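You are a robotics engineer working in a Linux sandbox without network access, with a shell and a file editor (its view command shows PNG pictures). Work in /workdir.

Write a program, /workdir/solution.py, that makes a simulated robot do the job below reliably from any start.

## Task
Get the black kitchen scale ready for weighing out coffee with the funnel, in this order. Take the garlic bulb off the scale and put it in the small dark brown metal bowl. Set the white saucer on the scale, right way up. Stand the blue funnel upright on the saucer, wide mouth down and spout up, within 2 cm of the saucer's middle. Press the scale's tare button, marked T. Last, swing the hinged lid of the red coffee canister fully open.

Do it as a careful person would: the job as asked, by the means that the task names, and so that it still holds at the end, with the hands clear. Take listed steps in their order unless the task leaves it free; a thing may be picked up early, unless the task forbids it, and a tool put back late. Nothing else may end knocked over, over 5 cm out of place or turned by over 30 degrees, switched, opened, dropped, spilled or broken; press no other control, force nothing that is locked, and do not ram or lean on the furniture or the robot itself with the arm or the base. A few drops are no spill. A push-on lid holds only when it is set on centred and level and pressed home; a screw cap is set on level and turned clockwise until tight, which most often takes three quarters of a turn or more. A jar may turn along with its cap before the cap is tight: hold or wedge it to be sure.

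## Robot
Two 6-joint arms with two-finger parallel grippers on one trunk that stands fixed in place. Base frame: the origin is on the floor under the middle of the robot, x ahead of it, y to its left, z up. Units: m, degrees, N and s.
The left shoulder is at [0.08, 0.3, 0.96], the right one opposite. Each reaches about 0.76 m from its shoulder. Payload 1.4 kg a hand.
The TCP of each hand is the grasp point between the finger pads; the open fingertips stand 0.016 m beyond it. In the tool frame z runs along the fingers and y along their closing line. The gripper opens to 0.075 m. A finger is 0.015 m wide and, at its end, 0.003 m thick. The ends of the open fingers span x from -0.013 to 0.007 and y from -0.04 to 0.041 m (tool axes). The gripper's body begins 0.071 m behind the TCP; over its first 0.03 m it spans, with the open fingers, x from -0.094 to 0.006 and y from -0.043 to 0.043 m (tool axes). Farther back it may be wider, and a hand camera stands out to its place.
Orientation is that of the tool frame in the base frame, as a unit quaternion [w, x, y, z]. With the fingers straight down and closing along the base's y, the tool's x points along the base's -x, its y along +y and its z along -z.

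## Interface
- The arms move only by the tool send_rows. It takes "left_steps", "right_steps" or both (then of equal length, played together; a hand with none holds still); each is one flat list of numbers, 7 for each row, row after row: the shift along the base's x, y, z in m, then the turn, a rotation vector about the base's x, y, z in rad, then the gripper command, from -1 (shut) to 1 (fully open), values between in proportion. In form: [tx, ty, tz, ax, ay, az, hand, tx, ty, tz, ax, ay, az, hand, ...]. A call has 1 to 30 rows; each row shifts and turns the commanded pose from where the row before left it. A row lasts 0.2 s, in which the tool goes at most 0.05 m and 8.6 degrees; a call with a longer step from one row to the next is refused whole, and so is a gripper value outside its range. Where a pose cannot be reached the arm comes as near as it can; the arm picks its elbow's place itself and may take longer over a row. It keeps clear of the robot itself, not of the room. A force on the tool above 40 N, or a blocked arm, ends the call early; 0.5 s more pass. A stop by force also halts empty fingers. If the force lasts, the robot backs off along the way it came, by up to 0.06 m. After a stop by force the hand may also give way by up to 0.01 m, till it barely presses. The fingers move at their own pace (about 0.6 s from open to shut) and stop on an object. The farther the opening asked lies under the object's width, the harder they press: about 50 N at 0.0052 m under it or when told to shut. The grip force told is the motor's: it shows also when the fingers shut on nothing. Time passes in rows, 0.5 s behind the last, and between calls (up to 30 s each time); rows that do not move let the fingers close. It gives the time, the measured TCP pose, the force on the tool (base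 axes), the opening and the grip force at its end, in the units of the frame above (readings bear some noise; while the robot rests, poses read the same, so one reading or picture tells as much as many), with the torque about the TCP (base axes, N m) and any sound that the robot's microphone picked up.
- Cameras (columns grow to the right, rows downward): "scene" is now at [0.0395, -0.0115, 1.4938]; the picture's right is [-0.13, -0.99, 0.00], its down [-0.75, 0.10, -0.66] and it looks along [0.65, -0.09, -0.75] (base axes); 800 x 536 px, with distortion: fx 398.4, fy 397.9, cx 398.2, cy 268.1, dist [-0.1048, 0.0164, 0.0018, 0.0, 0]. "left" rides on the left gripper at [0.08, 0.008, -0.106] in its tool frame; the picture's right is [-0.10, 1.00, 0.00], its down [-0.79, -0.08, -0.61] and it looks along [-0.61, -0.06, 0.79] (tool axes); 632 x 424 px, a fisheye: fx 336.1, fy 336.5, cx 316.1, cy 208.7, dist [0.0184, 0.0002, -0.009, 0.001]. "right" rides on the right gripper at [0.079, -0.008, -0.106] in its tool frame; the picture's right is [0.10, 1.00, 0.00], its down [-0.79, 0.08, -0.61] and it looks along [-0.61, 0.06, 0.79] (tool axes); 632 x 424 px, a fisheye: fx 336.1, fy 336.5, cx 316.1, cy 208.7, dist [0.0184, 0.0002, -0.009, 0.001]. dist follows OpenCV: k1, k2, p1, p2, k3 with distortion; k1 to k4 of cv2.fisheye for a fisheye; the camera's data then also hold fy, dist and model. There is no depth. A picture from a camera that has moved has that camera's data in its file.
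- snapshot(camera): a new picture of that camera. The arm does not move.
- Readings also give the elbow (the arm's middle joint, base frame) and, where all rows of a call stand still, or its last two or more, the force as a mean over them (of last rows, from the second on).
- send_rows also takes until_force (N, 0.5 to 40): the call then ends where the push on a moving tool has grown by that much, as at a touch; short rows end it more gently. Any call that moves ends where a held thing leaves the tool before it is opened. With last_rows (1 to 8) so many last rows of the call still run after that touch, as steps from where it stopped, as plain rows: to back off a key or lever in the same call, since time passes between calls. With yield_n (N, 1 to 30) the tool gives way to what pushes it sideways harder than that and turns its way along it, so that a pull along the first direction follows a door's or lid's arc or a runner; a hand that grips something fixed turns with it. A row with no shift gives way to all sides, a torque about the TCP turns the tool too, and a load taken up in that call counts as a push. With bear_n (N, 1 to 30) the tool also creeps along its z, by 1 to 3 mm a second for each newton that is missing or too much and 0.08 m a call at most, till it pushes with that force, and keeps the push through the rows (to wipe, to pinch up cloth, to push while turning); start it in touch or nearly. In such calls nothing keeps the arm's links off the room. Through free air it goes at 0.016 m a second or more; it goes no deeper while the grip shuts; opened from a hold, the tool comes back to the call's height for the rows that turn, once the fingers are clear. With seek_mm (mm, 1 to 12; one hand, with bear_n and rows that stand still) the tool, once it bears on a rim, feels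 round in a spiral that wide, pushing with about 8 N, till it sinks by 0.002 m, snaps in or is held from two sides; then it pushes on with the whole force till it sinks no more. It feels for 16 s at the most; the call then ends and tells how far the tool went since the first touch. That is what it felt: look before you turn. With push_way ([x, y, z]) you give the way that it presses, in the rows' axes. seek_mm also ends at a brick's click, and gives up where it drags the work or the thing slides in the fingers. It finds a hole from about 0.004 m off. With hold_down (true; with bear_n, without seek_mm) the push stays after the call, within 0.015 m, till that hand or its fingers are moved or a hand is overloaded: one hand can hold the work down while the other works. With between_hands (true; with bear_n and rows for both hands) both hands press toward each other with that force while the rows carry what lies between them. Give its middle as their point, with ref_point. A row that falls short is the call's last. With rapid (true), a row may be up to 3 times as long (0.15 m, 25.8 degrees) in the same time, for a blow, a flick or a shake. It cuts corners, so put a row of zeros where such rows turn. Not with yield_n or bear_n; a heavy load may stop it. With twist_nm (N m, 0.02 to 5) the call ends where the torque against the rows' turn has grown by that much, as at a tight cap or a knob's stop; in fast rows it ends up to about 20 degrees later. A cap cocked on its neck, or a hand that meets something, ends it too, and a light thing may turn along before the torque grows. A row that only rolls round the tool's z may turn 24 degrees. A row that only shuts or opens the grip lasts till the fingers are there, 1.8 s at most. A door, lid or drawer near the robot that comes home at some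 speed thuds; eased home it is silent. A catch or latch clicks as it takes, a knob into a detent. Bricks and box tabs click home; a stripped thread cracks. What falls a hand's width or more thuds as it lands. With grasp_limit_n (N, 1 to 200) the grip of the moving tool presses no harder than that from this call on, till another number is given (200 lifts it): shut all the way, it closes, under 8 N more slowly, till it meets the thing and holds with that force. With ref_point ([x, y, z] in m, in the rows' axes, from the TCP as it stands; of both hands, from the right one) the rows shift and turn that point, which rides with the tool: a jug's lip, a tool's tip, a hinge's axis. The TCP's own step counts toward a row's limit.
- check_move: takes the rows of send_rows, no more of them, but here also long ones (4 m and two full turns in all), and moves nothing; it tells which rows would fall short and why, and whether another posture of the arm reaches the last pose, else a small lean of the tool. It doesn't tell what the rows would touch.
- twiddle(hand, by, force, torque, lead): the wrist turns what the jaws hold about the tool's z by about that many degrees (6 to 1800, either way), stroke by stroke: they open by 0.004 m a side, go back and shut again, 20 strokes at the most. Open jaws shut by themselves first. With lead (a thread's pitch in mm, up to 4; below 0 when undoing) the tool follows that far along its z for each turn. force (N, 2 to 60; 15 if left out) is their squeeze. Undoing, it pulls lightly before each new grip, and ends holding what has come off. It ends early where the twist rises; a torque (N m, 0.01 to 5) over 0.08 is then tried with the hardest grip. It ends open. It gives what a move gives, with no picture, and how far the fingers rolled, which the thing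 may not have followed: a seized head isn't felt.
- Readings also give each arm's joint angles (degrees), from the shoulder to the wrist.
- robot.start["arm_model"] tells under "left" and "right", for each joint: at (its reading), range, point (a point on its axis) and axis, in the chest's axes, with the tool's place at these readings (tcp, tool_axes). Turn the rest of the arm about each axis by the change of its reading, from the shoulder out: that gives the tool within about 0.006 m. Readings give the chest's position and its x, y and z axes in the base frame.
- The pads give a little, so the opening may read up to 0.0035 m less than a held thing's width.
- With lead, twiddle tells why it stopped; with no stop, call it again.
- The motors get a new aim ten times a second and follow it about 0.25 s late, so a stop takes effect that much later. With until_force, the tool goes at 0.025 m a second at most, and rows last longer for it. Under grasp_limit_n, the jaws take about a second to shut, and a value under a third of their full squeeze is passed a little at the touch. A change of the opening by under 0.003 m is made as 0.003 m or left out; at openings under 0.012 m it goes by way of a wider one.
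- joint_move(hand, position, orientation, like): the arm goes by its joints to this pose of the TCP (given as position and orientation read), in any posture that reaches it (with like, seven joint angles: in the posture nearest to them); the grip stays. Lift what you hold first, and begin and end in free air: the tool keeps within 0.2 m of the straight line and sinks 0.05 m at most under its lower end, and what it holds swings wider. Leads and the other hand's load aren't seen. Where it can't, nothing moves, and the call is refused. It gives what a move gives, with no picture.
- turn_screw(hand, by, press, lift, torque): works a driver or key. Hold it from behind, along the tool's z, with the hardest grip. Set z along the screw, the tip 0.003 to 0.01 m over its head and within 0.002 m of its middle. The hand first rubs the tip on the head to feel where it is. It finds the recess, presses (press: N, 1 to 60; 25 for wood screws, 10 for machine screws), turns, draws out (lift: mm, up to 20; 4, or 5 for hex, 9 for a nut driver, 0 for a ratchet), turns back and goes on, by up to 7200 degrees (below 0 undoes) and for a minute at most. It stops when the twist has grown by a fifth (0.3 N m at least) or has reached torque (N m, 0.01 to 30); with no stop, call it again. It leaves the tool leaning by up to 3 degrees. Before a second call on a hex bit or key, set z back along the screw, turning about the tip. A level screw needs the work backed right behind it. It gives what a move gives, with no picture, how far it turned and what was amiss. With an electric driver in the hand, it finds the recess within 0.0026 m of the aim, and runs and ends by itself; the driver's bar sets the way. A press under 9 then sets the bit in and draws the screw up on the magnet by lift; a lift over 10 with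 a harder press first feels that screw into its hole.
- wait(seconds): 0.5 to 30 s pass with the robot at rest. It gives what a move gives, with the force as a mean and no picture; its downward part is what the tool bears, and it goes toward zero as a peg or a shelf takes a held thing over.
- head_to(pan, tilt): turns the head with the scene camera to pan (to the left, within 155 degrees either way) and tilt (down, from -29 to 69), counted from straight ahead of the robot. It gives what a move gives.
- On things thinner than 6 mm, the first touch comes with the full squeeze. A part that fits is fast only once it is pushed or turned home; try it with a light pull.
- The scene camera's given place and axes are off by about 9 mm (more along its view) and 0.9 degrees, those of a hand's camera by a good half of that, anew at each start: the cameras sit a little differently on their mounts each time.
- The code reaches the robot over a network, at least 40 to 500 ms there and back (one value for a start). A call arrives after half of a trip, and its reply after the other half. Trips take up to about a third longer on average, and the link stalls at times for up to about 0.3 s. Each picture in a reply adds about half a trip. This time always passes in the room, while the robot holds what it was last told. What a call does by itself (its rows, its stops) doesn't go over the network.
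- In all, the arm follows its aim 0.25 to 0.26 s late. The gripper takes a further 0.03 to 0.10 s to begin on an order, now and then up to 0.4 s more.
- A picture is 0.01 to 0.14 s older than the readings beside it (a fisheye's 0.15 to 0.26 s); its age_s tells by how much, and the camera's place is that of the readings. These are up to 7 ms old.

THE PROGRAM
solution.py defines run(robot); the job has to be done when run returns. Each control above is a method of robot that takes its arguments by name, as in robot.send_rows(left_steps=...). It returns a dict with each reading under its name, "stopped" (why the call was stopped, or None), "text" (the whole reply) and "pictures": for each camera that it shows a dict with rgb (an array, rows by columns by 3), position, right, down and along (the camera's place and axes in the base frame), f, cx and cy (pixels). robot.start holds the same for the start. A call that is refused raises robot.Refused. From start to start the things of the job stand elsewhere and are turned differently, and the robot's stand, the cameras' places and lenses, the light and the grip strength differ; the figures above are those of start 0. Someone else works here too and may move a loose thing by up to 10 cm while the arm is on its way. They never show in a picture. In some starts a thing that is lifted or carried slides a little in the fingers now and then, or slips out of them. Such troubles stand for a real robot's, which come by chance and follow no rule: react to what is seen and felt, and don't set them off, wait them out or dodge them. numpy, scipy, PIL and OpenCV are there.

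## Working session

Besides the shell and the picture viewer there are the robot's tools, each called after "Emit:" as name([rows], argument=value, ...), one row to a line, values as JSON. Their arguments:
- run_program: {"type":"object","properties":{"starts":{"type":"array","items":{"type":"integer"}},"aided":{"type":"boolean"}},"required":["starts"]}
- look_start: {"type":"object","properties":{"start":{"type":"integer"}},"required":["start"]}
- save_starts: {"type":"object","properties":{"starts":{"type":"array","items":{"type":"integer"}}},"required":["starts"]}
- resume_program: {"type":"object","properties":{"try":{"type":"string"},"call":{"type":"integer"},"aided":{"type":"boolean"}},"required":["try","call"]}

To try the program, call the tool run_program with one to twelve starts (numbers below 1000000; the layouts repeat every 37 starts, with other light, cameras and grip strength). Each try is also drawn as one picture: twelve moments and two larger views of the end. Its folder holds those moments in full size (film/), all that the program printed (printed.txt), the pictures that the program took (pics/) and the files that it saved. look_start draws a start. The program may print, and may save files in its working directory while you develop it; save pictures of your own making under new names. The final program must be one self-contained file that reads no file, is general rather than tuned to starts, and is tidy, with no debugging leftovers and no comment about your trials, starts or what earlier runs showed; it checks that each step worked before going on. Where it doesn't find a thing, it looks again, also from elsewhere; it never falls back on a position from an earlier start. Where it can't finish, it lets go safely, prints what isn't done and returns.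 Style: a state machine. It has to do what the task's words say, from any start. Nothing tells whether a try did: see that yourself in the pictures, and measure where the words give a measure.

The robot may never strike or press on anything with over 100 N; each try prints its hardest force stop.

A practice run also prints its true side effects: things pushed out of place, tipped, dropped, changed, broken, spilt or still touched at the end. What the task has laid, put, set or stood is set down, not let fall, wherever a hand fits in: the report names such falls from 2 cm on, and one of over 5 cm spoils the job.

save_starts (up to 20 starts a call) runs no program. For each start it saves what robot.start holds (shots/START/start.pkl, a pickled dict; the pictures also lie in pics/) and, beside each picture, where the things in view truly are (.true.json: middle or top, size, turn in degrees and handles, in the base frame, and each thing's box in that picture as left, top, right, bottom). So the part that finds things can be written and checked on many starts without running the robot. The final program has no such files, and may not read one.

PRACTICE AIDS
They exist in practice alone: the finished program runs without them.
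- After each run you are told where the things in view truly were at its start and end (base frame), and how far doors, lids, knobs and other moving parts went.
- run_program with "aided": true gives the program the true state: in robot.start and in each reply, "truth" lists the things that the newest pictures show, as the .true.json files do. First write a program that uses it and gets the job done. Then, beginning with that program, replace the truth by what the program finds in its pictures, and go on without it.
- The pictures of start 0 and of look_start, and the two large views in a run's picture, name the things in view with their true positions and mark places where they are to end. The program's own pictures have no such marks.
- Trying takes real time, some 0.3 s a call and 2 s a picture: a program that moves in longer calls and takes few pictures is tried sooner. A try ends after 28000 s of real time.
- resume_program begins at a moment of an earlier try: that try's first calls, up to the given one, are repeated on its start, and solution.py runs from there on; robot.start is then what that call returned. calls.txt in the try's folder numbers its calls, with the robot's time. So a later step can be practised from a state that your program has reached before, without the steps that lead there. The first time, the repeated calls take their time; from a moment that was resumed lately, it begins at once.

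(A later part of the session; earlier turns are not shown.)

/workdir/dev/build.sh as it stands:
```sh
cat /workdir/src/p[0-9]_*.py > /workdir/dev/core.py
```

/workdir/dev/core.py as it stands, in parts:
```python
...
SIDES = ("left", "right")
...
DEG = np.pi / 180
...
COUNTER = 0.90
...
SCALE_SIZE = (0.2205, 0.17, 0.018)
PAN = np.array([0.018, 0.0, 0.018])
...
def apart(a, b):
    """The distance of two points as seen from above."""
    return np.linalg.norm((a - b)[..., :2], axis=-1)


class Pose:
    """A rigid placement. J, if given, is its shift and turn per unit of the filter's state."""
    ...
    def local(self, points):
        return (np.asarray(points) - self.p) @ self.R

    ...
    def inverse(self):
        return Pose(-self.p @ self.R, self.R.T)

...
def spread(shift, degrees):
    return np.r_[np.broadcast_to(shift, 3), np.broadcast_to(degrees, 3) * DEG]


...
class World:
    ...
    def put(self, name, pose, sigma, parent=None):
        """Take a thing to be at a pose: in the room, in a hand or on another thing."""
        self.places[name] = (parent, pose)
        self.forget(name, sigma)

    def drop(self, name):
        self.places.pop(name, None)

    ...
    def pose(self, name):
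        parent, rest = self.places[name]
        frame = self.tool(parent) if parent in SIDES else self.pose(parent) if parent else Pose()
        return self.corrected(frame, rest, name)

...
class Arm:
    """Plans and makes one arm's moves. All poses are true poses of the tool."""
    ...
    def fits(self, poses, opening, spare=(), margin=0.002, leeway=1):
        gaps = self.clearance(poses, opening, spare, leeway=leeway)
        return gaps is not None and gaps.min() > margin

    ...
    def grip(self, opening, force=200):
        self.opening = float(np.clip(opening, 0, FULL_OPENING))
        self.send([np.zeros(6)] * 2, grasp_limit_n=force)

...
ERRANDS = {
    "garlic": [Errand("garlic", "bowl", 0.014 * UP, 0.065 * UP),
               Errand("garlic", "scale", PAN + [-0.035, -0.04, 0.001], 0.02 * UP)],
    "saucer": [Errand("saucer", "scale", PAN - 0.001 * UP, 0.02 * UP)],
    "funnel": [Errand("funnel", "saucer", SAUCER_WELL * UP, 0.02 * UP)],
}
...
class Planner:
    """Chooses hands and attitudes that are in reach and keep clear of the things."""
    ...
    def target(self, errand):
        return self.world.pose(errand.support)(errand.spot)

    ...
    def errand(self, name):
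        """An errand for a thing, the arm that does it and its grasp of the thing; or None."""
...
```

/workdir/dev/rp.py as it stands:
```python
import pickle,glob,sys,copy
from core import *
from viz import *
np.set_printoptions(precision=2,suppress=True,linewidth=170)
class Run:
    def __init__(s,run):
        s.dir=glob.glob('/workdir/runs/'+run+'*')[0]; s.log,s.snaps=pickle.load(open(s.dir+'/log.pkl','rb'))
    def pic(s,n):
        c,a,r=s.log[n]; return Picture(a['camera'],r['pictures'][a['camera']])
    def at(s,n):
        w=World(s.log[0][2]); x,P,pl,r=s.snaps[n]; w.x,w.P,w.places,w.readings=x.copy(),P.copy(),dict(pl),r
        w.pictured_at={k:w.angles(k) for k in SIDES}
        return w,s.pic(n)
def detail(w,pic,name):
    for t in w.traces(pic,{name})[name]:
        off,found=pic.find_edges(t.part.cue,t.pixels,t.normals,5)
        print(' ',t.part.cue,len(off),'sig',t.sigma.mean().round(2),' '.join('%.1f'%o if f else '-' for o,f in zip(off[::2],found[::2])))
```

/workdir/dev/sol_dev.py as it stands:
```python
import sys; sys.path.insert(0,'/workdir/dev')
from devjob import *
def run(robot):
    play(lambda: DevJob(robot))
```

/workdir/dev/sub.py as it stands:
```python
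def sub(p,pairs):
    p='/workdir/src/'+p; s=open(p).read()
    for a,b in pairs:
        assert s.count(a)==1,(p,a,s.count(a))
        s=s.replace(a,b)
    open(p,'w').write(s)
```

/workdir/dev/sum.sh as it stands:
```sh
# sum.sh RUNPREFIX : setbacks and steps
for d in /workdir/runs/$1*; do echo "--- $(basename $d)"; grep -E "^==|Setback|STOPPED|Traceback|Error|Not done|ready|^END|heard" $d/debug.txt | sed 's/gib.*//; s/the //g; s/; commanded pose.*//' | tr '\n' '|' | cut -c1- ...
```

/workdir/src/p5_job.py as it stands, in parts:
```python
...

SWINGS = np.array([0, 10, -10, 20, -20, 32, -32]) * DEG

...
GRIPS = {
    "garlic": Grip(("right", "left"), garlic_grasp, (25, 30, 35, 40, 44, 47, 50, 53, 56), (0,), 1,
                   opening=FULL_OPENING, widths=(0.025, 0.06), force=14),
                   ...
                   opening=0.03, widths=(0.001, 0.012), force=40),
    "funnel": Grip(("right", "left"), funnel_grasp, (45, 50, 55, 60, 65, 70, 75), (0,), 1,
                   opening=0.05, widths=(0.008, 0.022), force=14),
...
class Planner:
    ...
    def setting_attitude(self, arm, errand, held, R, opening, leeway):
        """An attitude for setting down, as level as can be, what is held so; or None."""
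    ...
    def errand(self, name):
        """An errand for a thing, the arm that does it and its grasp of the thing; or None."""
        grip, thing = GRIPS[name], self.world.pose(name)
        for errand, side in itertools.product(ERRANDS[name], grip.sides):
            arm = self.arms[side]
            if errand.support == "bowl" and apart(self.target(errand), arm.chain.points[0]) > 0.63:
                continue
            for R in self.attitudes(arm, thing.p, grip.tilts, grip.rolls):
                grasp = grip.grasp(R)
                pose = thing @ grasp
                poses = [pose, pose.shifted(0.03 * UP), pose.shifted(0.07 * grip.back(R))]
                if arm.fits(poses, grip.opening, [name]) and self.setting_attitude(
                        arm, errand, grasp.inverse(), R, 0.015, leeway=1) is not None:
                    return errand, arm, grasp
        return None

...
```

```bash
cd /workdir && sh dev/sum.sh 026 1000
```

```text
--- 026_start1
== garlic in bowl |== DROP garlic 9 19 (599 -191 993) h12 t34 r2|Setback: dropped.|== garlic in bowl |Setback: no arm can take garlic.|== garlic in bowl |Setback: no arm can take garlic.|== garlic in bowl |Setback: no arm can take garlic.|== garlic in bowl |Setback: no arm can take garlic.|== garlic in bowl |Setback: no arm can take garlic.|== garlic in bowl |Setback: no arm can take garlic.|== garlic in bowl |Setback: no arm can take garlic.|Not done: garlic in bowl; saucer on scale; funnel on saucer.|END 65 117.6|

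--- 026_start4
== garlic in bowl |== DROP garlic 10 13 (515 -142 1000) h19 t25 r2|Setback: dropped.|== saucer on scale |== DROP saucer 10 12 (543 106 965) h-26 t58 r90|Setback: dropped.|== saucer on scale |== funnel on saucer |== DROP funnel 2 16 (628 -146 1046) h48 t60 r0|Setback: dropped.|== funnel on saucer |The scale is ready and canister is open.|END 201 282.9|

--- 026_start5
== garlic in bowl |== DROP garlic 5 15 (524 -108 986) h22 t29 r1|Setback: dropped.|== garlic in bowl |Setback: no arm can take garlic.|== garlic in bowl |Setback: no arm can take garlic.|== garlic in bowl |Setback: no arm can take garlic.|== garlic in bowl |Setback: no arm can take garlic.|== garlic in bowl |Setback: no arm can take garlic.|== garlic in bowl |Setback: no arm can take garlic.|== garlic in bowl |Setback: no arm can take garlic.|Not done: garlic in bowl; saucer on scale; funnel on saucer.|END 62 106.2|

--- 026_start6
== garlic in bowl |== DROP garlic 11 19 (517 -125 997) h20 t33 r3|Setback: dropped.|== garlic in bowl |== garlic in bowl |== saucer on scale | #156 STOPPED stopped in row 4 (left hand): held thing left tool|Setback: left arm was stopped: stopped in row 4 (left hand): held thing left tool|== saucer on scale |== funnel on saucer |== DROP funnel 3 12 (608 -121 1051) h18 t50 r0|Setback: dropped.|== funnel on saucer |The scale is ready and canister is open.|END 282 510.6|

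--- 026_start9
== garlic in bowl |== DROP garlic 1 19 (569 17 960) h31 t42 r0|Setback: dropped.|== garlic in bowl |== saucer on scale |== DROP saucer 8 13 (503 90 968) h-29 t57 r87|Setback: dropped.|== saucer on scale |== funnel on saucer |== DROP funnel 2 11 (634 -134 1049) h16 t55 r1|Setback: dropped.|== funnel on saucer |Setback: funnel is not where it was.|== funnel on saucer |The scale is ready and canister is open.|END 247 344.8|
```

```bash
cd /workdir/dev && cat > t32.py <<'E'
# feasibility of re-grasps for things dropped along their way or moved by up to 10 cm
from rp import *
from devjob import desc
import time,core
name,mode=sys.argv[1:3]; N=int(sys.argv[3])
RAD={'garlic':.022,'saucer':.07,'funnel':.056,'bowl':.049,'canister':.041}
rng=np.random.default_rng(1); ok=tot=0; fails=[]; T=[]
for run in ['025_start%d'%k for k in (56,71,42,43,46,47,48,49,50,51)]+['024_start%d'%k for k in (7,8,22,29,3,15,23)]:
    R=Run(run); n=sorted(k for k in R.snaps if k>2)[0]
    for k in range(N):
        w,_=R.at(n); w.readings=R.snaps[n][3]; arms={s:Arm(s,w,None) for s in SIDES}; P=Planner(w,arms)
        sc=w.pose('scale')
        if name!='garlic': w.drop('garlic')
        if name=='funnel' or name=='tare': w.put('saucer',Pose(sc(PAN)),spread(.001,0))
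        mv=name
        if mode=='bowl': mv='bowl'
        p0=w.pose(mv).p; tg=P.target(ERRANDS[name][0])
        for _ in range(200):
            if mode=='drop': p=p0+(tg-p0)*rng.uniform(0,1)+np.r_[rng.normal(0,.02,2),0]
            else: a=rng.uniform(0,6.28); p=p0+rng.uniform(.05,.1)*np.array([np.cos(a),np.sin(a),0])
            l=abs(sc.local(p)[:2])-np.array(SCALE_SIZE[:2])/2; d=np.linalg.norm(np.maximum(l,0))
            m=0.002 if mode=='drop' else 0.012
            on=l.max()<(-.005 if mv=='garlic' else -.02) and mv in('garlic','saucer')
            if not on and d<RAD[mv]*(.75 if mv=='saucer' else 1)+m: continue
            if any(apart(p,w.pose(o).p)<RAD[o]+RAD[mv]+m for o in RAD if o!=mv and o in w.places): continue
            if p[0]<sc.p[0]-.19+RAD[mv]*.7: continue
            break
        else: continue
        p[2]=COUNTER+(PAN[2] if on else 0); w.put(mv,Pose(p),spread(.001,0))
        t=time.process_time(); e=P.errand(name); T.append(time.process_time()-t); tot+=1; ok+=e is not None
        if e is None: fails.append('%s:%s'%(run[-2:],((p-sc.p)[:2]*1000).round().astype(int)))
print(name,mode,ok,tot,'time mean %.1f max %.1f'%(np.mean(T),max(T)),' '.join(fails[:25]))
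E
(timeout 500 python3 t32.py garlic drop 3 & timeout 500 python3 t32.py saucer move 2; wait)
```

```text
saucer move 34 34 time mean 0.0 max 0.0 
garlic drop 46 51 time mean 0.3 max 1.8 43:[ -43 -116] 46:[ -53 -234] 48:[   8 -126] 49:[ -78 -195] 51:[   6 -110]
```

```bash
cd /workdir/dev && python3 - <<'E'
from sub import sub
sub('p5_job.py',[
('SWINGS = np.array([0, 10, -10, 20, -20, 32, -32]) * DEG','SWINGS = np.array([0, 10, -10, 20, -20, 32, -32, 45, -45, 60, -60, 75, -75]) * DEG'),
('(25, 30, 35, 40, 44, 47, 50, 53, 56), (0,), 1,','(25, 30, 35, 40, 44, 47, 50, 53, 56, 17, 9), (0,), 1,'),
])
E
sh build.sh; (timeout 560 sh -c "python3 t32.py garlic drop 8; python3 t32.py garlic move 4; python3 t32.py garlic bowl 4" & timeout 560 sh -c "python3 t32.py saucer drop 5; python3 t32.py saucer move 8; python3 t32.py funnel move 8; python3 t32.py funnel drop 3"; wait)
```

```text
saucer drop 85 85 time mean 0.0 max 0.0 
saucer move 136 136 time mean 0.0 max 0.1 
garlic drop 133 136 time mean 0.8 max 37.6 48:[  -9 -114] 15:[  49 -112] 23:[ -30 -114]
garlic move 64 68 time mean 0.9 max 9.6 56:[ 75 -11] 49:[  24 -121] 29:[ 94 121] 29:[ 59 124]
garlic bowl 68 68 time mean 0.6 max 14.5 
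funnel move 128 136 time mean 1.7 max 14.6 71:[ 149 -242] 71:[ 145 -221] 71:[ 148 -213] 49:[ 141 -179] 49:[ 170 -221] 49:[ 132 -215] 49:[ 135 -150] 49:[ 151 -151]
funnel drop 51 51 time mean 1.7 max 9.2 
```

```bash
cd /workdir/dev && python3 - <<'E'
from sub import sub
sub('p5_job.py',[
('''        for errand, side in itertools.product(ERRANDS[name], grip.sides):
''','''        for leeway, errand, side in itertools.product((1, 0.3), ERRANDS[name], grip.sides):
'''),
('''                if arm.fits(poses, grip.opening, [name]) and self.setting_attitude(
                        arm, errand, grasp.inverse(), R, 0.015, leeway=1) is not None:
''','''                if arm.fits(poses, grip.opening, [name], leeway=leeway) and self.setting_attitude(
                        arm, errand, grasp.inverse(), R, 0.015, leeway) is not None:
'''),
('(45, 50, 55, 60, 65, 70, 75), (0,), 1,','(45, 50, 55, 60, 65, 70, 75, 82, 89), (0,), 1,'),
])
E
sh build.sh; (timeout 560 sh -c "python3 t32.py garlic move 4" & timeout 560 sh -c "python3 t32.py funnel move 8"; wait); cp sol_dev.py ../solution.py
```

```text
garlic move 64 68 time mean 1.2 max 12.6 56:[ 75 -11] 49:[  24 -121] 29:[ 94 121] 29:[ 59 124]
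funnel move 135 136 time mean 1.7 max 14.8 49:[ 170 -221]
```

Emit:
run_program(starts=[16,17,18,20,21,24,25,26,27,28], aided=true)

```text
start 16: the program ran to its end; ended at 525 s after 357 calls; force stops 0; side effects: none; picture: runs/027_start16/film.png
truly, at the start (base frame, m): garlic middle [0.541, -0.011, 0.936], turned 178.0 degrees; copper bowl middle [0.442, -0.318, 0.93], turned -106.0 degrees; saucer middle [0.436, 0.222, 0.911], turned 22.0 degrees; kitchen scale pan top [0.548, 0.0, 0.918], turned -90.0 degrees; funnel middle [0.532, -0.172, 0.962], turned -90.0 degrees; kitchen scale tare button middle [0.444, -0.055, 0.919], slid to -0.0 (shut 0.0, open 0.002); coffee canister lid middle [0.608, 0.2, 0.989], turned to -0.0 degrees (shut 0.0, open 105.0); front right gas knob middle [0.51, 0.55, 0.919], turned to 0.0 degrees (shut 0.0, open 180.0); coffee canister middle [0.61, 0.2, 0.942], turned -90.0 degrees; kitchen scale middle [0.53, 0.0, 0.909], turned -90.0 degrees; utensil unit top drawer middle [0.594, -0.215, 0.719], slid to 0.0 (shut 0.0, open 0.43); matches box middle [0.63, -0.34, 0.915], turned -90.0 degrees; silicone pot grip middle [0.3, -0.542, 1.051], turned -90.0 degrees; back right gas knob middle [0.51, 0.613, 0.919], turned to 0.0 degrees (shut 0.0, open 180.0); back middle gas knob middle [0.51, 0.675, 0.919], turned to 0.0 degrees (shut 0.0, open 180.0)
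truly, at the end (base frame, m): garlic middle [0.432, -0.316, 0.924], turned 142.0 degrees; copper bowl middle [0.441, -0.319, 0.93], turned -109.0 degrees; saucer middle [0.548, -0.001, 0.929], turned 4.0 degrees; funnel middle [0.55, -0.011, 1.001], turned -74.0 degrees; kitchen scale tare button middle [0.444, -0.055, 0.919], slid to -0.0 (shut 0.0, open 0.002); coffee canister lid middle [0.672, 0.2, 1.03], turned to 105.0 degrees (shut 0.0, open 105.0); silicone pot grip middle [0.3, -0.542, 1.051], turned -90.0 degrees; oven function knob middle [0.341, -0.577, 1.18], turned to 0.0 degrees (shut 0.0, open 120.0); silicone pot grip middle [0.3, -0.626, 1.051], turned -90.0 degrees; front right gas knob middle [0.51, 0.55, 0.919], turned to 0.0 degrees (shut 0.0, open 180.0); strainer middle [0.55, -0.423, 1.291], turned -90.0 degrees; coffee canister middle [0.617, 0.198, 0.942], turned -89.0 degrees; matches box middle [0.63, -0.34, 0.915], turned -90.0 degrees; back right gas knob middle [0.51, 0.613, 0.919], turned to 0.0 degrees (shut 0.0, open 180.0); kitchen scale middle [0.53, 0.0, 0.909], turned -90.0 degrees; printed tea towel middle [0.3, -0.732, 0.968], its own corners [[0.29, -0.674, 0.824], [0.295, -0.783, 0.823], [0.303, -0.786, 0.862], [0.309, -0.675, 0.859]], 6% lying open
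truly, parts that move: kitchen scale tare button slides from 0 (shut) to 2 (open) mm: -0 at the start, -0 to 2 on the way, -0 at the end; coffee canister lid turns from 0 (shut) to 105 (open) degrees: -0 at the start, -0 to 105 on the way, 105 at the end; front right gas knob turns from 0 (shut) to 180 (open) degrees: 0 at the start, 0 to 0 on the way, 0 at the end; utensil unit top drawer slides from 0 (shut) to 430 (open) mm: 0 at the start, 0 to 0 on the way, 0 at the end; back right gas knob turns from 0 (shut) to 180 (open) degrees: 0 at the start, 0 to 0 on the way, 0 at the end; back middle gas knob turns from 0 (shut) to 180 (open) degrees: 0 at the start, 0 to 0 on the way, 0 at the end; oven function knob turns from 0 (shut) to 120 (open) degrees: 0 at the start, 0 to 0 on the way, 0 at the end; kettle whistle turns from 0 (shut) to 70 (open) degrees: -0 at the start, -0 to -0 on the way, -0 at the end

start 17: the program ran to its end; ended at 445 s after 324 calls; force stops 0; side effects: none; picture: runs/027_start17/film.png
truly, at the start (base frame, m): garlic middle [0.525, -0.064, 0.936], turned -28.0 degrees; copper bowl middle [0.461, -0.299, 0.93], turned -96.0 degrees; saucer middle [0.475, 0.138, 0.911], turned -15.0 degrees; kitchen scale pan top [0.598, -0.05, 0.918], turned -90.0 degrees; funnel middle [0.618, -0.243, 0.962], turned -90.0 degrees; kitchen scale tare button middle [0.494, -0.105, 0.919], slid to -0.0 (shut 0.0, open 0.002); coffee canister lid middle [0.658, 0.15, 0.989], turned to -0.0 degrees (shut 0.0, open 105.0); front right gas knob middle [0.56, 0.5, 0.919], turned to 0.0 degrees (shut 0.0, open 180.0); silicone pot grip middle [0.35, -0.592, 1.051], turned -90.0 degrees; back right gas knob middle [0.56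, 0.563, 0.919], turned to 0.0 degrees (shut 0.0, open 180.0); kitchen scale middle [0.58, -0.05, 0.909], turned -90.0 degrees; utensil unit top drawer middle [0.644, -0.265, 0.719], slid to 0.0 (shut 0.0, open 0.43); matches box middle [0.68, -0.39, 0.915], turned -90.0 degrees; coffee canister middle [0.66, 0.15, 0.942], turned -90.0 degrees; back middle gas knob middle [0.56, 0.625, 0.919], turned to 0.0 degrees (shut 0.0, open 180.0); silicone pot grip middle [0.35, -0.676, 1.051], turned -90.0 degrees
truly, at the end (base frame, m): garlic middle [0.464, -0.304, 0.924], turned -55.0 degrees; copper bowl middle [0.461, -0.299, 0.93], turned -98.0 degrees; saucer middle [0.598, -0.052, 0.929], turned -38.0 degrees; funnel middle [0.6, -0.062, 1.001], turned -78.0 degrees; kitchen scale tare button middle [0.494, -0.105, 0.919], slid to -0.0 (shut 0.0, open 0.002); coffee canister lid middle [0.715, 0.143, 1.03], turned to 105.0 degrees (shut 0.0, open 105.0); silicone pot grip middle [0.35, -0.592, 1.051], turned -90.0 degrees; oven function knob middle [0.391, -0.628, 1.18], turned to 0.0 degrees (shut 0.0, open 120.0); silicone pot grip middle [0.35, -0.676, 1.051], turned -90.0 degrees; front right gas knob middle [0.56, 0.5, 0.919], turned to 0.0 degrees (shut 0.0, open 180.0); back right gas knob middle [0.56, 0.563, 0.919], turned to 0.0 degrees (shut 0.0, open 180.0)
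truly, parts that move: kitchen scale tare button slides from 0 (shut) to 2 (open) mm: -0 at the start, -0 to 2 on the way, -0 at the end; coffee canister lid turns from 0 (shut) to 105 (open) degrees: -0 at the start, -0 to 105 on the way, 105 at the end; front right gas knob turns from 0 (shut) to 180 (open) degrees: 0 at the start, 0 to 0 on the way, 0 at the end; back right gas knob turns from 0 (shut) to 180 (open) degrees: 0 at the start, 0 to 0 on the way, 0 at the end; utensil unit top drawer slides from 0 (shut) to 430 (open) mm: 0 at the start, 0 to 0 on the way, 0 at the end; back middle gas knob turns from 0 (shut) to 180 (open) degrees: 0 at the start, 0 to 0 on the way, 0 at the end; oven function knob turns from 0 (shut) to 120 (open) degrees: 0 at the start, 0 to 0 on the way, 0 at the end; utensil unit second drawer slides from 0 (shut) to 430 (open) mm: 0 at the start, 0 to 0 on the way, 0 at the end

start 18: the program ran to its end; ended at 607 s after 337 calls; force stops 0; side effects: none; picture: runs/027_start18/film.png
truly, at the start (base frame, m): garlic middle [0.58, 0.047, 0.936], turned 136.0 degrees; copper bowl middle [0.459, -0.261, 0.93], turned -97.0 degrees; saucer middle [0.512, 0.198, 0.911], turned 79.0 degrees; kitchen scale pan top [0.598, 0.0, 0.918], turned -90.0 degrees; funnel middle [0.65, -0.197, 0.962], turned -90.0 degrees; kitchen scale tare button middle [0.494, -0.055, 0.919], slid to -0.0 (shut 0.0, open 0.002); coffee canister lid middle [0.658, 0.2, 0.989], turned to -0.0 degrees (shut 0.0, open 105.0); silicone pot grip middle [0.35, -0.542, 1.051], turned -90.0 degrees; front right gas knob middle [0.56, 0.55, 0.919], turned to 0.0 degrees (shut 0.0, open 180.0); coffee canister middle [0.66, 0.2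, 0.942], turned -90.0 degrees; silicone pot grip middle [0.35, -0.626, 1.051], turned -90.0 degrees; matches box middle [0.68, -0.34, 0.915], turned -90.0 degrees; utensil unit top drawer middle [0.644, -0.215, 0.719], slid to 0.0 (shut 0.0, open 0.43); back right gas knob middle [0.56, 0.613, 0.919], turned to 0.0 degrees (shut 0.0, open 180.0); kitchen scale middle [0.58, 0.0, 0.909], turned -90.0 degrees; oven function knob middle [0.391, -0.577, 1.18], turned to 0.0 degrees (shut 0.0, open 120.0)
truly, at the end (base frame, m): garlic middle [0.452, -0.259, 0.924], turned 117.0 degrees; copper bowl middle [0.459, -0.262, 0.93], turned -99.0 degrees; saucer middle [0.599, -0.006, 0.929], turned 68.0 degrees; kitchen scale pan top [0.598, 0.0, 0.918], turned -90.0 degrees; funnel middle [0.601, -0.016, 1.001], turned -75.0 degrees; kitchen scale tare button middle [0.494, -0.055, 0.919], slid to -0.0 (shut 0.0, open 0.002); coffee canister lid middle [0.714, 0.196, 1.03], turned to 105.0 degrees (shut 0.0, open 105.0); silicone pot grip middle [0.35, -0.542, 1.051], turned -90.0 degrees; silicone pot grip middle [0.35, -0.626, 1.051], turned -90.0 degrees; oven function knob middle [0.391, -0.577, 1.18], turned to 0.0 degrees (shut 0.0, open 120.0); front right gas knob middle [0.56, 0.55, 0.919], turned to 0.0 degrees (shut 0.0, open 180.0)
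truly, parts that move: kitchen scale tare button slides from 0 (shut) to 2 (open) mm: -0 at the start, -0 to 2 on the way, -0 at the end; coffee canister lid turns from 0 (shut) to 105 (open) degrees: -0 at the start, -0 to 105 on the way, 105 at the end; front right gas knob turns from 0 (shut) to 180 (open) degrees: 0 at the start, 0 to 0 on the way, 0 at the end; utensil unit top drawer slides from 0 (shut) to 430 (open) mm: 0 at the start, 0 to 0 on the way, 0 at the end; back right gas knob turns from 0 (shut) to 180 (open) degrees: 0 at the start, 0 to 0 on the way, 0 at the end; oven function knob turns from 0 (shut) to 120 (open) degrees: 0 at the start, 0 to 0 on the way, 0 at the end; utensil unit second drawer slides from 0 (shut) to 430 (open) mm: 0 at the start, 0 to 0 on the way, 0 at the end; kettle whistle turns from 0 (shut) to 70 (open) degrees: -0 at the start, -0 to -0 on the way, -0 at the end

start 20: the program ran to its end; ended at 458 s after 333 calls; force stops 0; side effects: none; picture: runs/027_start20/film.png
truly, at the start (base frame, m): garlic middle [0.482, -0.054, 0.936], turned 179.0 degrees; copper bowl middle [0.418, -0.235, 0.93], turned -94.0 degrees; saucer middle [0.429, 0.161, 0.911], turned 57.0 degrees; kitchen scale pan top [0.548, -0.05, 0.918], turned -90.0 degrees; funnel middle [0.596, -0.246, 0.962], turned -90.0 degrees; kitchen scale tare button middle [0.444, -0.105, 0.919], slid to -0.0 (shut 0.0, open 0.002); coffee canister lid middle [0.608, 0.15, 0.989], turned to -0.0 degrees (shut 0.0, open 105.0); front right gas knob middle [0.51, 0.5, 0.919], turned to 0.0 degrees (shut 0.0, open 180.0); back right gas knob middle [0.51, 0.563, 0.919], turned to 0.0 degrees (shut 0.0, open 180.0); matches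 box middle [0.63, -0.39, 0.915], turned -90.0 degrees; coffee canister middle [0.61, 0.15, 0.942], turned -90.0 degrees; utensil unit top drawer middle [0.594, -0.265, 0.719], slid to 0.0 (shut 0.0, open 0.43); back middle gas knob middle [0.51, 0.625, 0.919], turned to 0.0 degrees (shut 0.0, open 180.0); kitchen scale middle [0.53, -0.05, 0.909], turned -90.0 degrees; oven door middle [0.358, -0.797, 0.888], turned to -0.0 degrees (shut 0.0, open 88.0); back left gas knob middle [0.51, 0.688, 0.919], turned to 0.0 degrees (shut 0.0, open 180.0)
truly, at the end (base frame, m): garlic middle [0.413, -0.233, 0.924], turned 157.0 degrees; copper bowl middle [0.418, -0.236, 0.93], turned -97.0 degrees; saucer middle [0.552, -0.05, 0.929], turned 39.0 degrees; funnel middle [0.553, -0.061, 1.001], turned -74.0 degrees; kitchen scale tare button middle [0.444, -0.105, 0.919], slid to -0.0 (shut 0.0, open 0.002); coffee canister lid middle [0.667, 0.151, 1.03], turned to 105.0 degrees (shut 0.0, open 105.0); silicone pot grip middle [0.3, -0.592, 1.051], turned -90.0 degrees; front right gas knob middle [0.51, 0.5, 0.919], turned to 0.0 degrees (shut 0.0, open 180.0); silicone pot grip middle [0.3, -0.676, 1.051], turned -90.0 degrees; back right gas knob middle [0.51, 0.563, 0.919], turned to 0.0 degrees (shut 0.0, open 180.0); kitchen scale middle [0.53, -0.05, 0.909], turned -90.0 degrees; strainer middle [0.55, -0.473, 1.291], turned -90.0 degrees; coffee canister middle [0.613, 0.148, 0.942], turned -87.0 degrees; matches box middle [0.63, -0.39, 0.915], turned -90.0 degrees; back middle gas knob middle [0.51, 0.625, 0.919], turned to 0.0 degrees (shut 0.0, open 180.0)
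truly, parts that move: kitchen scale tare button slides from 0 (shut) to 2 (open) mm: -0 at the start, -0 to 2 on the way, -0 at the end; coffee canister lid turns from 0 (shut) to 105 (open) degrees: -0 at the start, -0 to 105 on the way, 105 at the end; front right gas knob turns from 0 (shut) to 180 (open) degrees: 0 at the start, 0 to 0 on the way, 0 at the end; back right gas knob turns from 0 (shut) to 180 (open) degrees: 0 at the start, 0 to 0 on the way, 0 at the end; utensil unit top drawer slides from 0 (shut) to 430 (open) mm: 0 at the start, 0 to 0 on the way, 0 at the end; back middle gas knob turns from 0 (shut) to 180 (open) degrees: 0 at the start, 0 to 0 on the way, 0 at the end; oven door turns from 0 (shut) to 88 (open) degrees: -0 at the start, -0 to -0 on the way, -0 at the end; back left gas knob turns from 0 (shut) to 180 (open) degrees: 0 at the start, 0 to 0 on the way, 0 at the end

start 21: the program ran to its end; ended at 559 s after 382 calls; force stops 0; side effects: none; picture: runs/027_start21/film.png
truly, at the start (base frame, m): garlic middle [0.657, -0.012, 0.936], turned -10.0 degrees; copper bowl middle [0.458, -0.317, 0.93], turned -55.0 degrees; saucer middle [0.513, 0.182, 0.911], turned 65.0 degrees; kitchen scale pan top [0.598, -0.05, 0.918], turned -90.0 degrees; funnel middle [0.66, -0.226, 0.962], turned -90.0 degrees; kitchen scale tare button middle [0.494, -0.105, 0.919], slid to -0.0 (shut 0.0, open 0.002); coffee canister lid middle [0.658, 0.15, 0.989], turned to -0.0 degrees (shut 0.0, open 105.0); front right gas knob middle [0.56, 0.5, 0.919], turned to 0.0 degrees (shut 0.0, open 180.0); silicone pot grip middle [0.35, -0.592, 1.051], turned -90.0 degrees; back right gas knob middle [0.56, 0.563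, 0.919], turned to 0.0 degrees (shut 0.0, open 180.0); kitchen scale middle [0.58, -0.05, 0.909], turned -90.0 degrees; utensil unit top drawer middle [0.644, -0.265, 0.719], slid to 0.0 (shut 0.0, open 0.43); matches box middle [0.68, -0.39, 0.915], turned -90.0 degrees; coffee canister middle [0.66, 0.15, 0.942], turned -90.0 degrees; back middle gas knob middle [0.56, 0.625, 0.919], turned to 0.0 degrees (shut 0.0, open 180.0)
truly, at the end (base frame, m): garlic middle [0.461, -0.319, 0.924], turned -49.0 degrees; copper bowl middle [0.457, -0.317, 0.93], turned -56.0 degrees; saucer middle [0.598, -0.051, 0.929], turned 49.0 degrees; funnel middle [0.602, -0.06, 1.001], turned -75.0 degrees; kitchen scale tare button middle [0.494, -0.105, 0.919], slid to -0.0 (shut 0.0, open 0.002); coffee canister lid middle [0.714, 0.149, 1.03], turned to 105.0 degrees (shut 0.0, open 105.0); silicone pot grip middle [0.35, -0.592, 1.051], turned -90.0 degrees; oven function knob middle [0.391, -0.628, 1.18], turned to 0.0 degrees (shut 0.0, open 120.0); silicone pot grip middle [0.35, -0.676, 1.051], turned -90.0 degrees; front right gas knob middle [0.56, 0.5, 0.919], turned to 0.0 degrees (shut 0.0, open 180.0); back right gas knob middle [0.56, 0.563, 0.919], turned to 0.0 degrees (shut 0.0, open 180.0)
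truly, parts that move: kitchen scale tare button slides from 0 (shut) to 2 (open) mm: -0 at the start, -0 to 2 on the way, -0 at the end; coffee canister lid turns from 0 (shut) to 105 (open) degrees: -0 at the start, -0 to 105 on the way, 105 at the end; front right gas knob turns from 0 (shut) to 180 (open) degrees: 0 at the start, 0 to 0 on the way, 0 at the end; back right gas knob turns from 0 (shut) to 180 (open) degrees: 0 at the start, 0 to 0 on the way, 0 at the end; utensil unit top drawer slides from 0 (shut) to 430 (open) mm: 0 at the start, 0 to 0 on the way, 0 at the end; back middle gas knob turns from 0 (shut) to 180 (open) degrees: 0 at the start, 0 to 0 on the way, 0 at the end; oven function knob turns from 0 (shut) to 120 (open) degrees: 0 at the start, 0 to 0 on the way, 0 at the end; kettle whistle turns from 0 (shut) to 70 (open) degrees: -0 at the start, -0 to -0 on the way, -0 at the end

start 24: the program ran to its end; ended at 471 s after 355 calls; force stops 0; side effects: none; picture: runs/027_start24/film.png
truly, at the start (base frame, m): garlic middle [0.627, -0.001, 0.936], turned -128.0 degrees; copper bowl middle [0.479, -0.214, 0.93], turned 80.0 degrees; saucer middle [0.487, 0.289, 0.911], turned 141.0 degrees; kitchen scale pan top [0.598, 0.05, 0.918], turned -90.0 degrees; funnel middle [0.673, -0.142, 0.962], turned -90.0 degrees; kitchen scale tare button middle [0.494, -0.005, 0.919], slid to -0.0 (shut 0.0, open 0.002); coffee canister lid middle [0.658, 0.25, 0.989], turned to -0.0 degrees (shut 0.0, open 105.0); coffee canister middle [0.66, 0.25, 0.942], turned -90.0 degrees; kitchen scale middle [0.58, 0.05, 0.909], turned -90.0 degrees; matches box middle [0.68, -0.29, 0.915], turned -90.0 degrees; printed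 tea towel middle [0.35, -0.682, 0.968], its own corners [[0.34, -0.624, 0.824], [0.345, -0.733, 0.823], [0.353, -0.736, 0.862], [0.359, -0.625, 0.859]], 6% lying open; front right gas knob middle [0.56, 0.6, 0.919], turned to 0.0 degrees (shut 0.0, open 180.0); utensil unit top drawer middle [0.644, -0.165, 0.719], slid to 0.0 (shut 0.0, open 0.43); oven door middle [0.408, -0.697, 0.888], turned to -0.0 degrees (shut 0.0, open 88.0); back right gas knob middle [0.56, 0.663, 0.919], turned to 0.0 degrees (shut 0.0, open 180.0)
truly, at the end (base frame, m): garlic middle [0.471, -0.221, 0.925], turned -143.0 degrees; copper bowl middle [0.479, -0.214, 0.93], turned 80.0 degrees; saucer middle [0.598, 0.044, 0.929], turned 120.0 degrees; kitchen scale pan top [0.598, 0.05, 0.918], turned -90.0 degrees; funnel middle [0.601, 0.033, 1.0], turned -73.0 degrees; kitchen scale tare button middle [0.494, -0.005, 0.919], slid to -0.0 (shut 0.0, open 0.002); coffee canister lid middle [0.712, 0.246, 1.03], turned to 105.0 degrees (shut 0.0, open 105.0); silicone pot grip middle [0.35, -0.492, 1.051], turned -90.0 degrees; silicone pot grip middle [0.35, -0.575, 1.051], turned -90.0 degrees; oven function knob middle [0.391, -0.527, 1.18], turned to 0.0 degrees (shut 0.0, open 120.0); printed tea towel middle [0.35, -0.682, 0.968], its own corners [[0.34, -0.624, 0.824], [0.345, -0.733, 0.823], [0.353, -0.736, 0.862], [0.359, -0.625, 0.859]], 6% lying open; strainer middle [0.6, -0.373, 1.291], turned -90.0 degrees; coffee canister middle [0.658, 0.248, 0.942], turned -92.0 degrees; kitchen scale middle [0.58, 0.05, 0.909], turned -90.0 degrees
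truly, parts that move: kitchen scale tare button slides from 0 (shut) to 2 (open) mm: -0 at the start, -0 to 2 on the way, -0 at the end; coffee canister lid turns from 0 (shut) to 105 (open) degrees: -0 at the start, -0 to 105 on the way, 105 at the end; front right gas knob turns from 0 (shut) to 180 (open) degrees: 0 at the start, 0 to 0 on the way, 0 at the end; utensil unit top drawer slides from 0 (shut) to 430 (open) mm: 0 at the start, 0 to 0 on the way, 0 at the end; oven door turns from 0 (shut) to 88 (open) degrees: -0 at the start, -0 to -0 on the way, -0 at the end; back right gas knob turns from 0 (shut) to 180 (open) degrees: 0 at the start, 0 to 0 on the way, 0 at the end; oven function knob turns from 0 (shut) to 120 (open) degrees: 0 at the start, 0 to 0 on the way, 0 at the end; utensil unit second drawer slides from 0 (shut) to 430 (open) mm: 0 at the start, 0 to 0 on the way, 0 at the end

start 25: the program ran to its end; ended at 527 s after 332 calls; force stops 0; side effects: none; picture: runs/027_start25/film.png
truly, at the start (base frame, m): garlic middle [0.536, -0.003, 0.936], turned 115.0 degrees; copper bowl middle [0.451, -0.288, 0.93], turned 104.0 degrees; saucer middle [0.475, 0.199, 0.911], turned -87.0 degrees; kitchen scale pan top [0.598, -0.05, 0.918], turned -90.0 degrees; funnel middle [0.65, -0.229, 0.962], turned -90.0 degrees; kitchen scale tare button middle [0.494, -0.105, 0.919], slid to -0.0 (shut 0.0, open 0.002); coffee canister lid middle [0.658, 0.15, 0.989], turned to -0.0 degrees (shut 0.0, open 105.0); front right gas knob middle [0.56, 0.5, 0.919], turned to 0.0 degrees (shut 0.0, open 180.0); kitchen scale middle [0.58, -0.05, 0.909], turned -90.0 degrees; back right gas knob middle [0.56, 0.563,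 0.919], turned to 0.0 degrees (shut 0.0, open 180.0); utensil unit top drawer middle [0.644, -0.265, 0.719], slid to 0.0 (shut 0.0, open 0.43); coffee canister middle [0.66, 0.15, 0.942], turned -90.0 degrees; silicone pot grip middle [0.35, -0.592, 1.051], turned -90.0 degrees; matches box middle [0.68, -0.39, 0.915], turned -90.0 degrees; back middle gas knob middle [0.56, 0.625, 0.919], turned to 0.0 degrees (shut 0.0, open 180.0)
truly, at the end (base frame, m): garlic middle [0.447, -0.286, 0.924], turned 83.0 degrees; copper bowl middle [0.45, -0.289, 0.93], turned 107.0 degrees; saucer middle [0.597, -0.053, 0.929], turned -103.0 degrees; funnel middle [0.602, -0.062, 1.001], turned -75.0 degrees; kitchen scale tare button middle [0.494, -0.105, 0.919], slid to -0.0 (shut 0.0, open 0.002); coffee canister lid middle [0.718, 0.147, 1.03], turned to 105.0 degrees (shut 0.0, open 105.0); silicone pot grip middle [0.35, -0.592, 1.051], turned -90.0 degrees; oven function knob middle [0.391, -0.628, 1.18], turned to 0.0 degrees (shut 0.0, open 120.0); silicone pot grip middle [0.35, -0.676, 1.051], turned -90.0 degrees; front right gas knob middle [0.56, 0.5, 0.919], turned to 0.0 degrees (shut 0.0, open 180.0); back right gas knob middle [0.56, 0.563, 0.919], turned to 0.0 degrees (shut 0.0, open 180.0); kitchen scale middle [0.58, -0.05, 0.909], turned -90.0 degrees
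truly, parts that move: kitchen scale tare button slides from 0 (shut) to 2 (open) mm: -0 at the start, -0 to 2 on the way, -0 at the end; coffee canister lid turns from 0 (shut) to 105 (open) degrees: -0 at the start, -0 to 105 on the way, 105 at the end; front right gas knob turns from 0 (shut) to 180 (open) degrees: 0 at the start, 0 to 0 on the way, 0 at the end; back right gas knob turns from 0 (shut) to 180 (open) degrees: 0 at the start, 0 to 0 on the way, 0 at the end; utensil unit top drawer slides from 0 (shut) to 430 (open) mm: 0 at the start, 0 to 0 on the way, 0 at the end; back middle gas knob turns from 0 (shut) to 180 (open) degrees: 0 at the start, 0 to 0 on the way, 0 at the end; oven function knob turns from 0 (shut) to 120 (open) degrees: 0 at the start, 0 to 0 on the way, 0 at the end; kettle whistle turns from 0 (shut) to 70 (open) degrees: -0 at the start, -0 to -0 on the way, -0 at the end

start 26: the program ran to its end; ended at 534 s after 364 calls; force stops 0; side effects: none; picture: runs/027_start26/film.png
truly, at the start (base frame, m): garlic middle [0.657, -0.016, 0.936], turned 102.0 degrees; copper bowl middle [0.493, -0.327, 0.93], turned 59.0 degrees; saucer middle [0.47, 0.255, 0.911], turned -54.0 degrees; kitchen scale pan top [0.598, 0.0, 0.918], turned -90.0 degrees; funnel middle [0.662, -0.173, 0.962], turned -90.0 degrees; kitchen scale tare button middle [0.494, -0.055, 0.919], slid to -0.0 (shut 0.0, open 0.002); coffee canister lid middle [0.658, 0.2, 0.989], turned to -0.0 degrees (shut 0.0, open 105.0); silicone pot grip middle [0.35, -0.542, 1.051], turned -90.0 degrees; front right gas knob middle [0.56, 0.55, 0.919], turned to 0.0 degrees (shut 0.0, open 180.0); coffee canister middle [0.66, 0.2, 0.942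], turned -90.0 degrees; matches box middle [0.68, -0.34, 0.915], turned -90.0 degrees; utensil unit top drawer middle [0.644, -0.215, 0.719], slid to 0.0 (shut 0.0, open 0.43); back right gas knob middle [0.56, 0.613, 0.919], turned to 0.0 degrees (shut 0.0, open 180.0); kitchen scale middle [0.58, 0.0, 0.909], turned -90.0 degrees
truly, at the end (base frame, m): garlic middle [0.491, -0.327, 0.923], turned 60.0 degrees; copper bowl middle [0.493, -0.327, 0.93], turned 59.0 degrees; saucer middle [0.599, -0.002, 0.929], turned -77.0 degrees; kitchen scale pan top [0.598, 0.0, 0.918], turned -90.0 degrees; funnel middle [0.6, -0.012, 1.001], turned -76.0 degrees; kitchen scale tare button middle [0.494, -0.055, 0.919], slid to -0.0 (shut 0.0, open 0.002); coffee canister lid middle [0.713, 0.195, 1.03], turned to 105.0 degrees (shut 0.0, open 105.0); silicone pot grip middle [0.35, -0.542, 1.051], turned -90.0 degrees; oven function knob middle [0.391, -0.577, 1.18], turned to 0.0 degrees (shut 0.0, open 120.0); silicone pot grip middle [0.35, -0.626, 1.051], turned -90.0 degrees; front right gas knob middle [0.56, 0.55, 0.919], turned to 0.0 degrees (shut 0.0, open 180.0); strainer middle [0.6, -0.423, 1.291], turned -90.0 degrees
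truly, parts that move: kitchen scale tare button slides from 0 (shut) to 2 (open) mm: -0 at the start, -0 to 2 on the way, -0 at the end; coffee canister lid turns from 0 (shut) to 105 (open) degrees: -0 at the start, -0 to 105 on the way, 105 at the end; front right gas knob turns from 0 (shut) to 180 (open) degrees: 0 at the start, 0 to 0 on the way, 0 at the end; utensil unit top drawer slides from 0 (shut) to 430 (open) mm: 0 at the start, 0 to 0 on the way, 0 at the end; back right gas knob turns from 0 (shut) to 180 (open) degrees: 0 at the start, 0 to 0 on the way, 0 at the end; oven function knob turns from 0 (shut) to 120 (open) degrees: 0 at the start, 0 to 0 on the way, 0 at the end; back middle gas knob turns from 0 (shut) to 180 (open) degrees: 0 at the start, 0 to 0 on the way, 0 at the end; kettle whistle turns from 0 (shut) to 70 (open) degrees: -0 at the start, -0 to -0 on the way, -0 at the end

start 27: the program ran to its end; ended at 564 s after 378 calls; force stops 0; side effects: none; picture: runs/027_start27/film.png
truly, at the start (base frame, m): garlic middle [0.609, 0.064, 0.936], turned 98.0 degrees; copper bowl middle [0.463, -0.162, 0.93], turned -79.0 degrees; saucer middle [0.469, 0.21, 0.911], turned -53.0 degrees; kitchen scale pan top [0.598, 0.0, 0.918], turned -90.0 degrees; funnel middle [0.676, -0.181, 0.962], turned -90.0 degrees; kitchen scale tare button middle [0.494, -0.055, 0.919], slid to -0.0 (shut 0.0, open 0.002); coffee canister lid middle [0.658, 0.2, 0.989], turned to -0.0 degrees (shut 0.0, open 105.0); silicone pot grip middle [0.35, -0.542, 1.051], turned -90.0 degrees; front right gas knob middle [0.56, 0.55, 0.919], turned to 0.0 degrees (shut 0.0, open 180.0); coffee canister middle [0.66, 0.2, 0.942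], turned -90.0 degrees; silicone pot grip middle [0.35, -0.626, 1.051], turned -90.0 degrees; matches box middle [0.68, -0.34, 0.915], turned -90.0 degrees; utensil unit top drawer middle [0.644, -0.215, 0.719], slid to 0.0 (shut 0.0, open 0.43); back right gas knob middle [0.56, 0.613, 0.919], turned to 0.0 degrees (shut 0.0, open 180.0); kitchen scale middle [0.58, 0.0, 0.909], turned -90.0 degrees; oven function knob middle [0.391, -0.577, 1.18], turned to 0.0 degrees (shut 0.0, open 120.0)
truly, at the end (base frame, m): garlic middle [0.463, -0.168, 0.916], turned -178.0 degrees; copper bowl middle [0.463, -0.163, 0.93], turned -79.0 degrees; saucer middle [0.607, -0.011, 0.929], turned -71.0 degrees; funnel middle [0.607, -0.024, 1.0], turned -77.0 degrees; kitchen scale tare button middle [0.494, -0.055, 0.919], slid to -0.0 (shut 0.0, open 0.002); coffee canister lid middle [0.715, 0.199, 1.03], turned to 105.0 degrees (shut 0.0, open 105.0); silicone pot grip middle [0.35, -0.542, 1.051], turned -90.0 degrees; oven function knob middle [0.391, -0.577, 1.18], turned to 0.0 degrees (shut 0.0, open 120.0); silicone pot grip middle [0.35, -0.626, 1.051], turned -90.0 degrees; strainer middle [0.6, -0.423, 1.291], turned -90.0 degrees; front right gas knob middle [0.56, 0.55, 0.919], turned to 0.0 degrees (shut 0.0, open 180.0); printed tea towel middle [0.35, -0.732, 0.968], its own corners [[0.34, -0.674, 0.824], [0.345, -0.783, 0.823], [0.353, -0.786, 0.862], [0.359, -0.675, 0.859]], 6% lying open
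truly, parts that move: kitchen scale tare button slides from 0 (shut) to 2 (open) mm: -0 at the start, -0 to 1.7 on the way, -0 at the end; coffee canister lid turns from 0 (shut) to 105 (open) degrees: -0 at the start, -0 to 105 on the way, 105 at the end; front right gas knob turns from 0 (shut) to 180 (open) degrees: 0 at the start, 0 to 0 on the way, 0 at the end; utensil unit top drawer slides from 0 (shut) to 430 (open) mm: 0 at the start, 0 to 0 on the way, 0 at the end; back right gas knob turns from 0 (shut) to 180 (open) degrees: 0 at the start, 0 to 0 on the way, 0 at the end; oven function knob turns from 0 (shut) to 120 (open) degrees: 0 at the start, 0 to 0 on the way, 0 at the end; kettle whistle turns from 0 (shut) to 70 (open) degrees: -0 at the start, -0 to -0 on the way, -0 at the end

start 28: the program ran to its end; ended at 312 s after 237 calls; force stops 0; side effects: none; picture: runs/027_start28/film.png
truly, at the start (base frame, m): garlic middle [0.663, -0.084, 0.936], turned -150.0 degrees; copper bowl middle [0.447, -0.246, 0.93], turned -91.0 degrees; saucer middle [0.476, 0.131, 0.911], turned 102.0 degrees; kitchen scale pan top [0.598, -0.05, 0.918], turned -90.0 degrees; funnel middle [0.578, -0.231, 0.962], turned -90.0 degrees; kitchen scale tare button middle [0.494, -0.105, 0.919], slid to -0.0 (shut 0.0, open 0.002); coffee canister lid middle [0.658, 0.15, 0.989], turned to -0.0 degrees (shut 0.0, open 105.0); front right gas knob middle [0.56, 0.5, 0.919], turned to 0.0 degrees (shut 0.0, open 180.0); kitchen scale middle [0.58, -0.05, 0.909], turned -90.0 degrees; back right gas knob middle [0.56, 0.563, 0.919], turned to 0.0 degrees (shut 0.0, open 180.0); utensil unit top drawer middle [0.644, -0.265, 0.719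], slid to 0.0 (shut 0.0, open 0.43); coffee canister middle [0.66, 0.15, 0.942], turned -90.0 degrees; matches box middle [0.68, -0.39, 0.915], turned -90.0 degrees; back middle gas knob middle [0.56, 0.625, 0.919], turned to 0.0 degrees (shut 0.0, open 180.0)
truly, at the end (base frame, m): garlic middle [0.44, -0.248, 0.924], turned -170.0 degrees; copper bowl middle [0.448, -0.246, 0.93], turned -92.0 degrees; saucer middle [0.596, -0.053, 0.929], turned 91.0 degrees; kitchen scale pan top [0.598, -0.05, 0.918], turned -90.0 degrees; funnel middle [0.589, -0.228, 0.962], turned -92.0 degrees; kitchen scale tare button middle [0.494, -0.105, 0.919], slid to -0.0 (shut 0.0, open 0.002); coffee canister lid middle [0.658, 0.15, 0.989], turned to -0.0 degrees (shut 0.0, open 105.0); silicone pot grip middle [0.35, -0.592, 1.051], turned -90.0 degrees; oven function knob middle [0.391, -0.628, 1.18], turned to 0.0 degrees (shut 0.0, open 120.0); silicone pot grip middle [0.35, -0.676, 1.051], turned -90.0 degrees; front right gas knob middle [0.56, 0.5, 0.919], turned to 0.0 degrees (shut 0.0, open 180.0); back right gas knob middle [0.56, 0.563, 0.919], turned to 0.0 degrees (shut 0.0, open 180.0)
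truly, parts that move: kitchen scale tare button slides from 0 (shut) to 2 (open) mm: -0 at the start, -0 to -0 on the way, -0 at the end; coffee canister lid turns from 0 (shut) to 105 (open) degrees: -0 at the start, -0 to -0 on the way, -0 at the end; front right gas knob turns from 0 (shut) to 180 (open) degrees: 0 at the start, 0 to 0 on the way, 0 at the end; back right gas knob turns from 0 (shut) to 180 (open) degrees: 0 at the start, 0 to 0 on the way, 0 at the end; utensil unit top drawer slides from 0 (shut) to 430 (open) mm: 0 at the start, 0 to 0 on the way, 0 at the end; back middle gas knob turns from 0 (shut) to 180 (open) degrees: 0 at the start, 0 to 0 on the way, 0 at the end; oven function knob turns from 0 (shut) to 120 (open) degrees: 0 at the start, 0 to 0 on the way, 0 at the end; utensil unit second drawer slides from 0 (shut) to 430 (open) mm: 0 at the start, 0 to 0 on the way, 0 at the end
```

```bash
cd /workdir && sh dev/sum.sh 027 1500 | sed 's/== garlic in bowl |/G /g; s/== saucer on scale |/S /g; s/== funnel on saucer |/F /g; s/== scale tared |/T /g; s/== lid.s catch undone |/U /g; s/== canister back in its place |/B /g; s/== lid fully open |/L /g; s/The scale is ready and canister is open./DONE/' | grep -v '^$'
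```

```text
--- 027_start16
G S F T  #153 heard click|U  #182 STOPPED stopped in row 10 (left hand): held thing left tool|Setback: left arm was stopped: stopped in row 10 (left hand): held thing left tool|U U B L DONE|END 357 524.8|
--- 027_start17
G S Setback: saucer is not where it was.|S F T  #159 heard click| #161 heard click|U U B L DONE|END 324 444.6|
--- 027_start18
G S F T  #163 heard click|U U B L DONE|END 337 606.5|
--- 027_start20
G S F T  #155 heard click|U U B L DONE|END 333 457.8|
--- 027_start21
G G S F T  #201 heard click|U U B L DONE|END 382 558.4|
--- 027_start24
G S F T  #178 heard click|U U B L DONE|END 355 471.1|
--- 027_start25
G S F T  #164 heard click|U U B L DONE|END 332 526.7|
--- 027_start26
G  #36 STOPPED stopped in row 4 (right hand): held thing left tool|Setback: right arm was stopped: stopped in row 4 (right hand): held thing left tool|Setback: garlic has slipped out.|G S F T  #193 heard click|U U B L DONE|END 364 534.0|
--- 027_start27
G G  #80 STOPPED stopped in row 10 (right hand): held thing left tool|Setback: right arm was stopped: stopped in row 10 (right hand): held thing left tool|S  #113 STOPPED stopped in row 7 (left hand): held thing left tool|Setback: left arm was stopped: stopped in row 7 (left hand): held thing left tool|F T  #205 heard click|U U B L DONE|END 378 563.9|
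--- 027_start28
G S Setback: saucer is not where it was.|S F Setback: funnel cannot be set down.|Setback: funnel cannot be set down.|Setback: funnel cannot be set down.|Setback: funnel cannot be set down.|Setback: funnel cannot be set down.|Setback: funnel cannot be set down.|Setback: funnel cannot be set down.|Setback: funnel cannot be set down.|Setback: funnel cannot be set down.|Setback: funnel cannot be set down.|Setback: funnel cannot be set down.|Setback: funnel cannot be set down.|Setback: funnel cannot be set down.|Setback: funnel cannot be set down.|Setback: funnel cannot be set down.|Setback: funnel cannot be set down.|Setback: funnel cannot be set down.|Setback: funnel cannot be set down.|Setback: funnel cannot be set down.|Setback: funnel cannot be set down.|Not done: funnel on saucer; scale tared; lid's catch undone; canister back in its place; lid fully open.|END 237 311.6|
```

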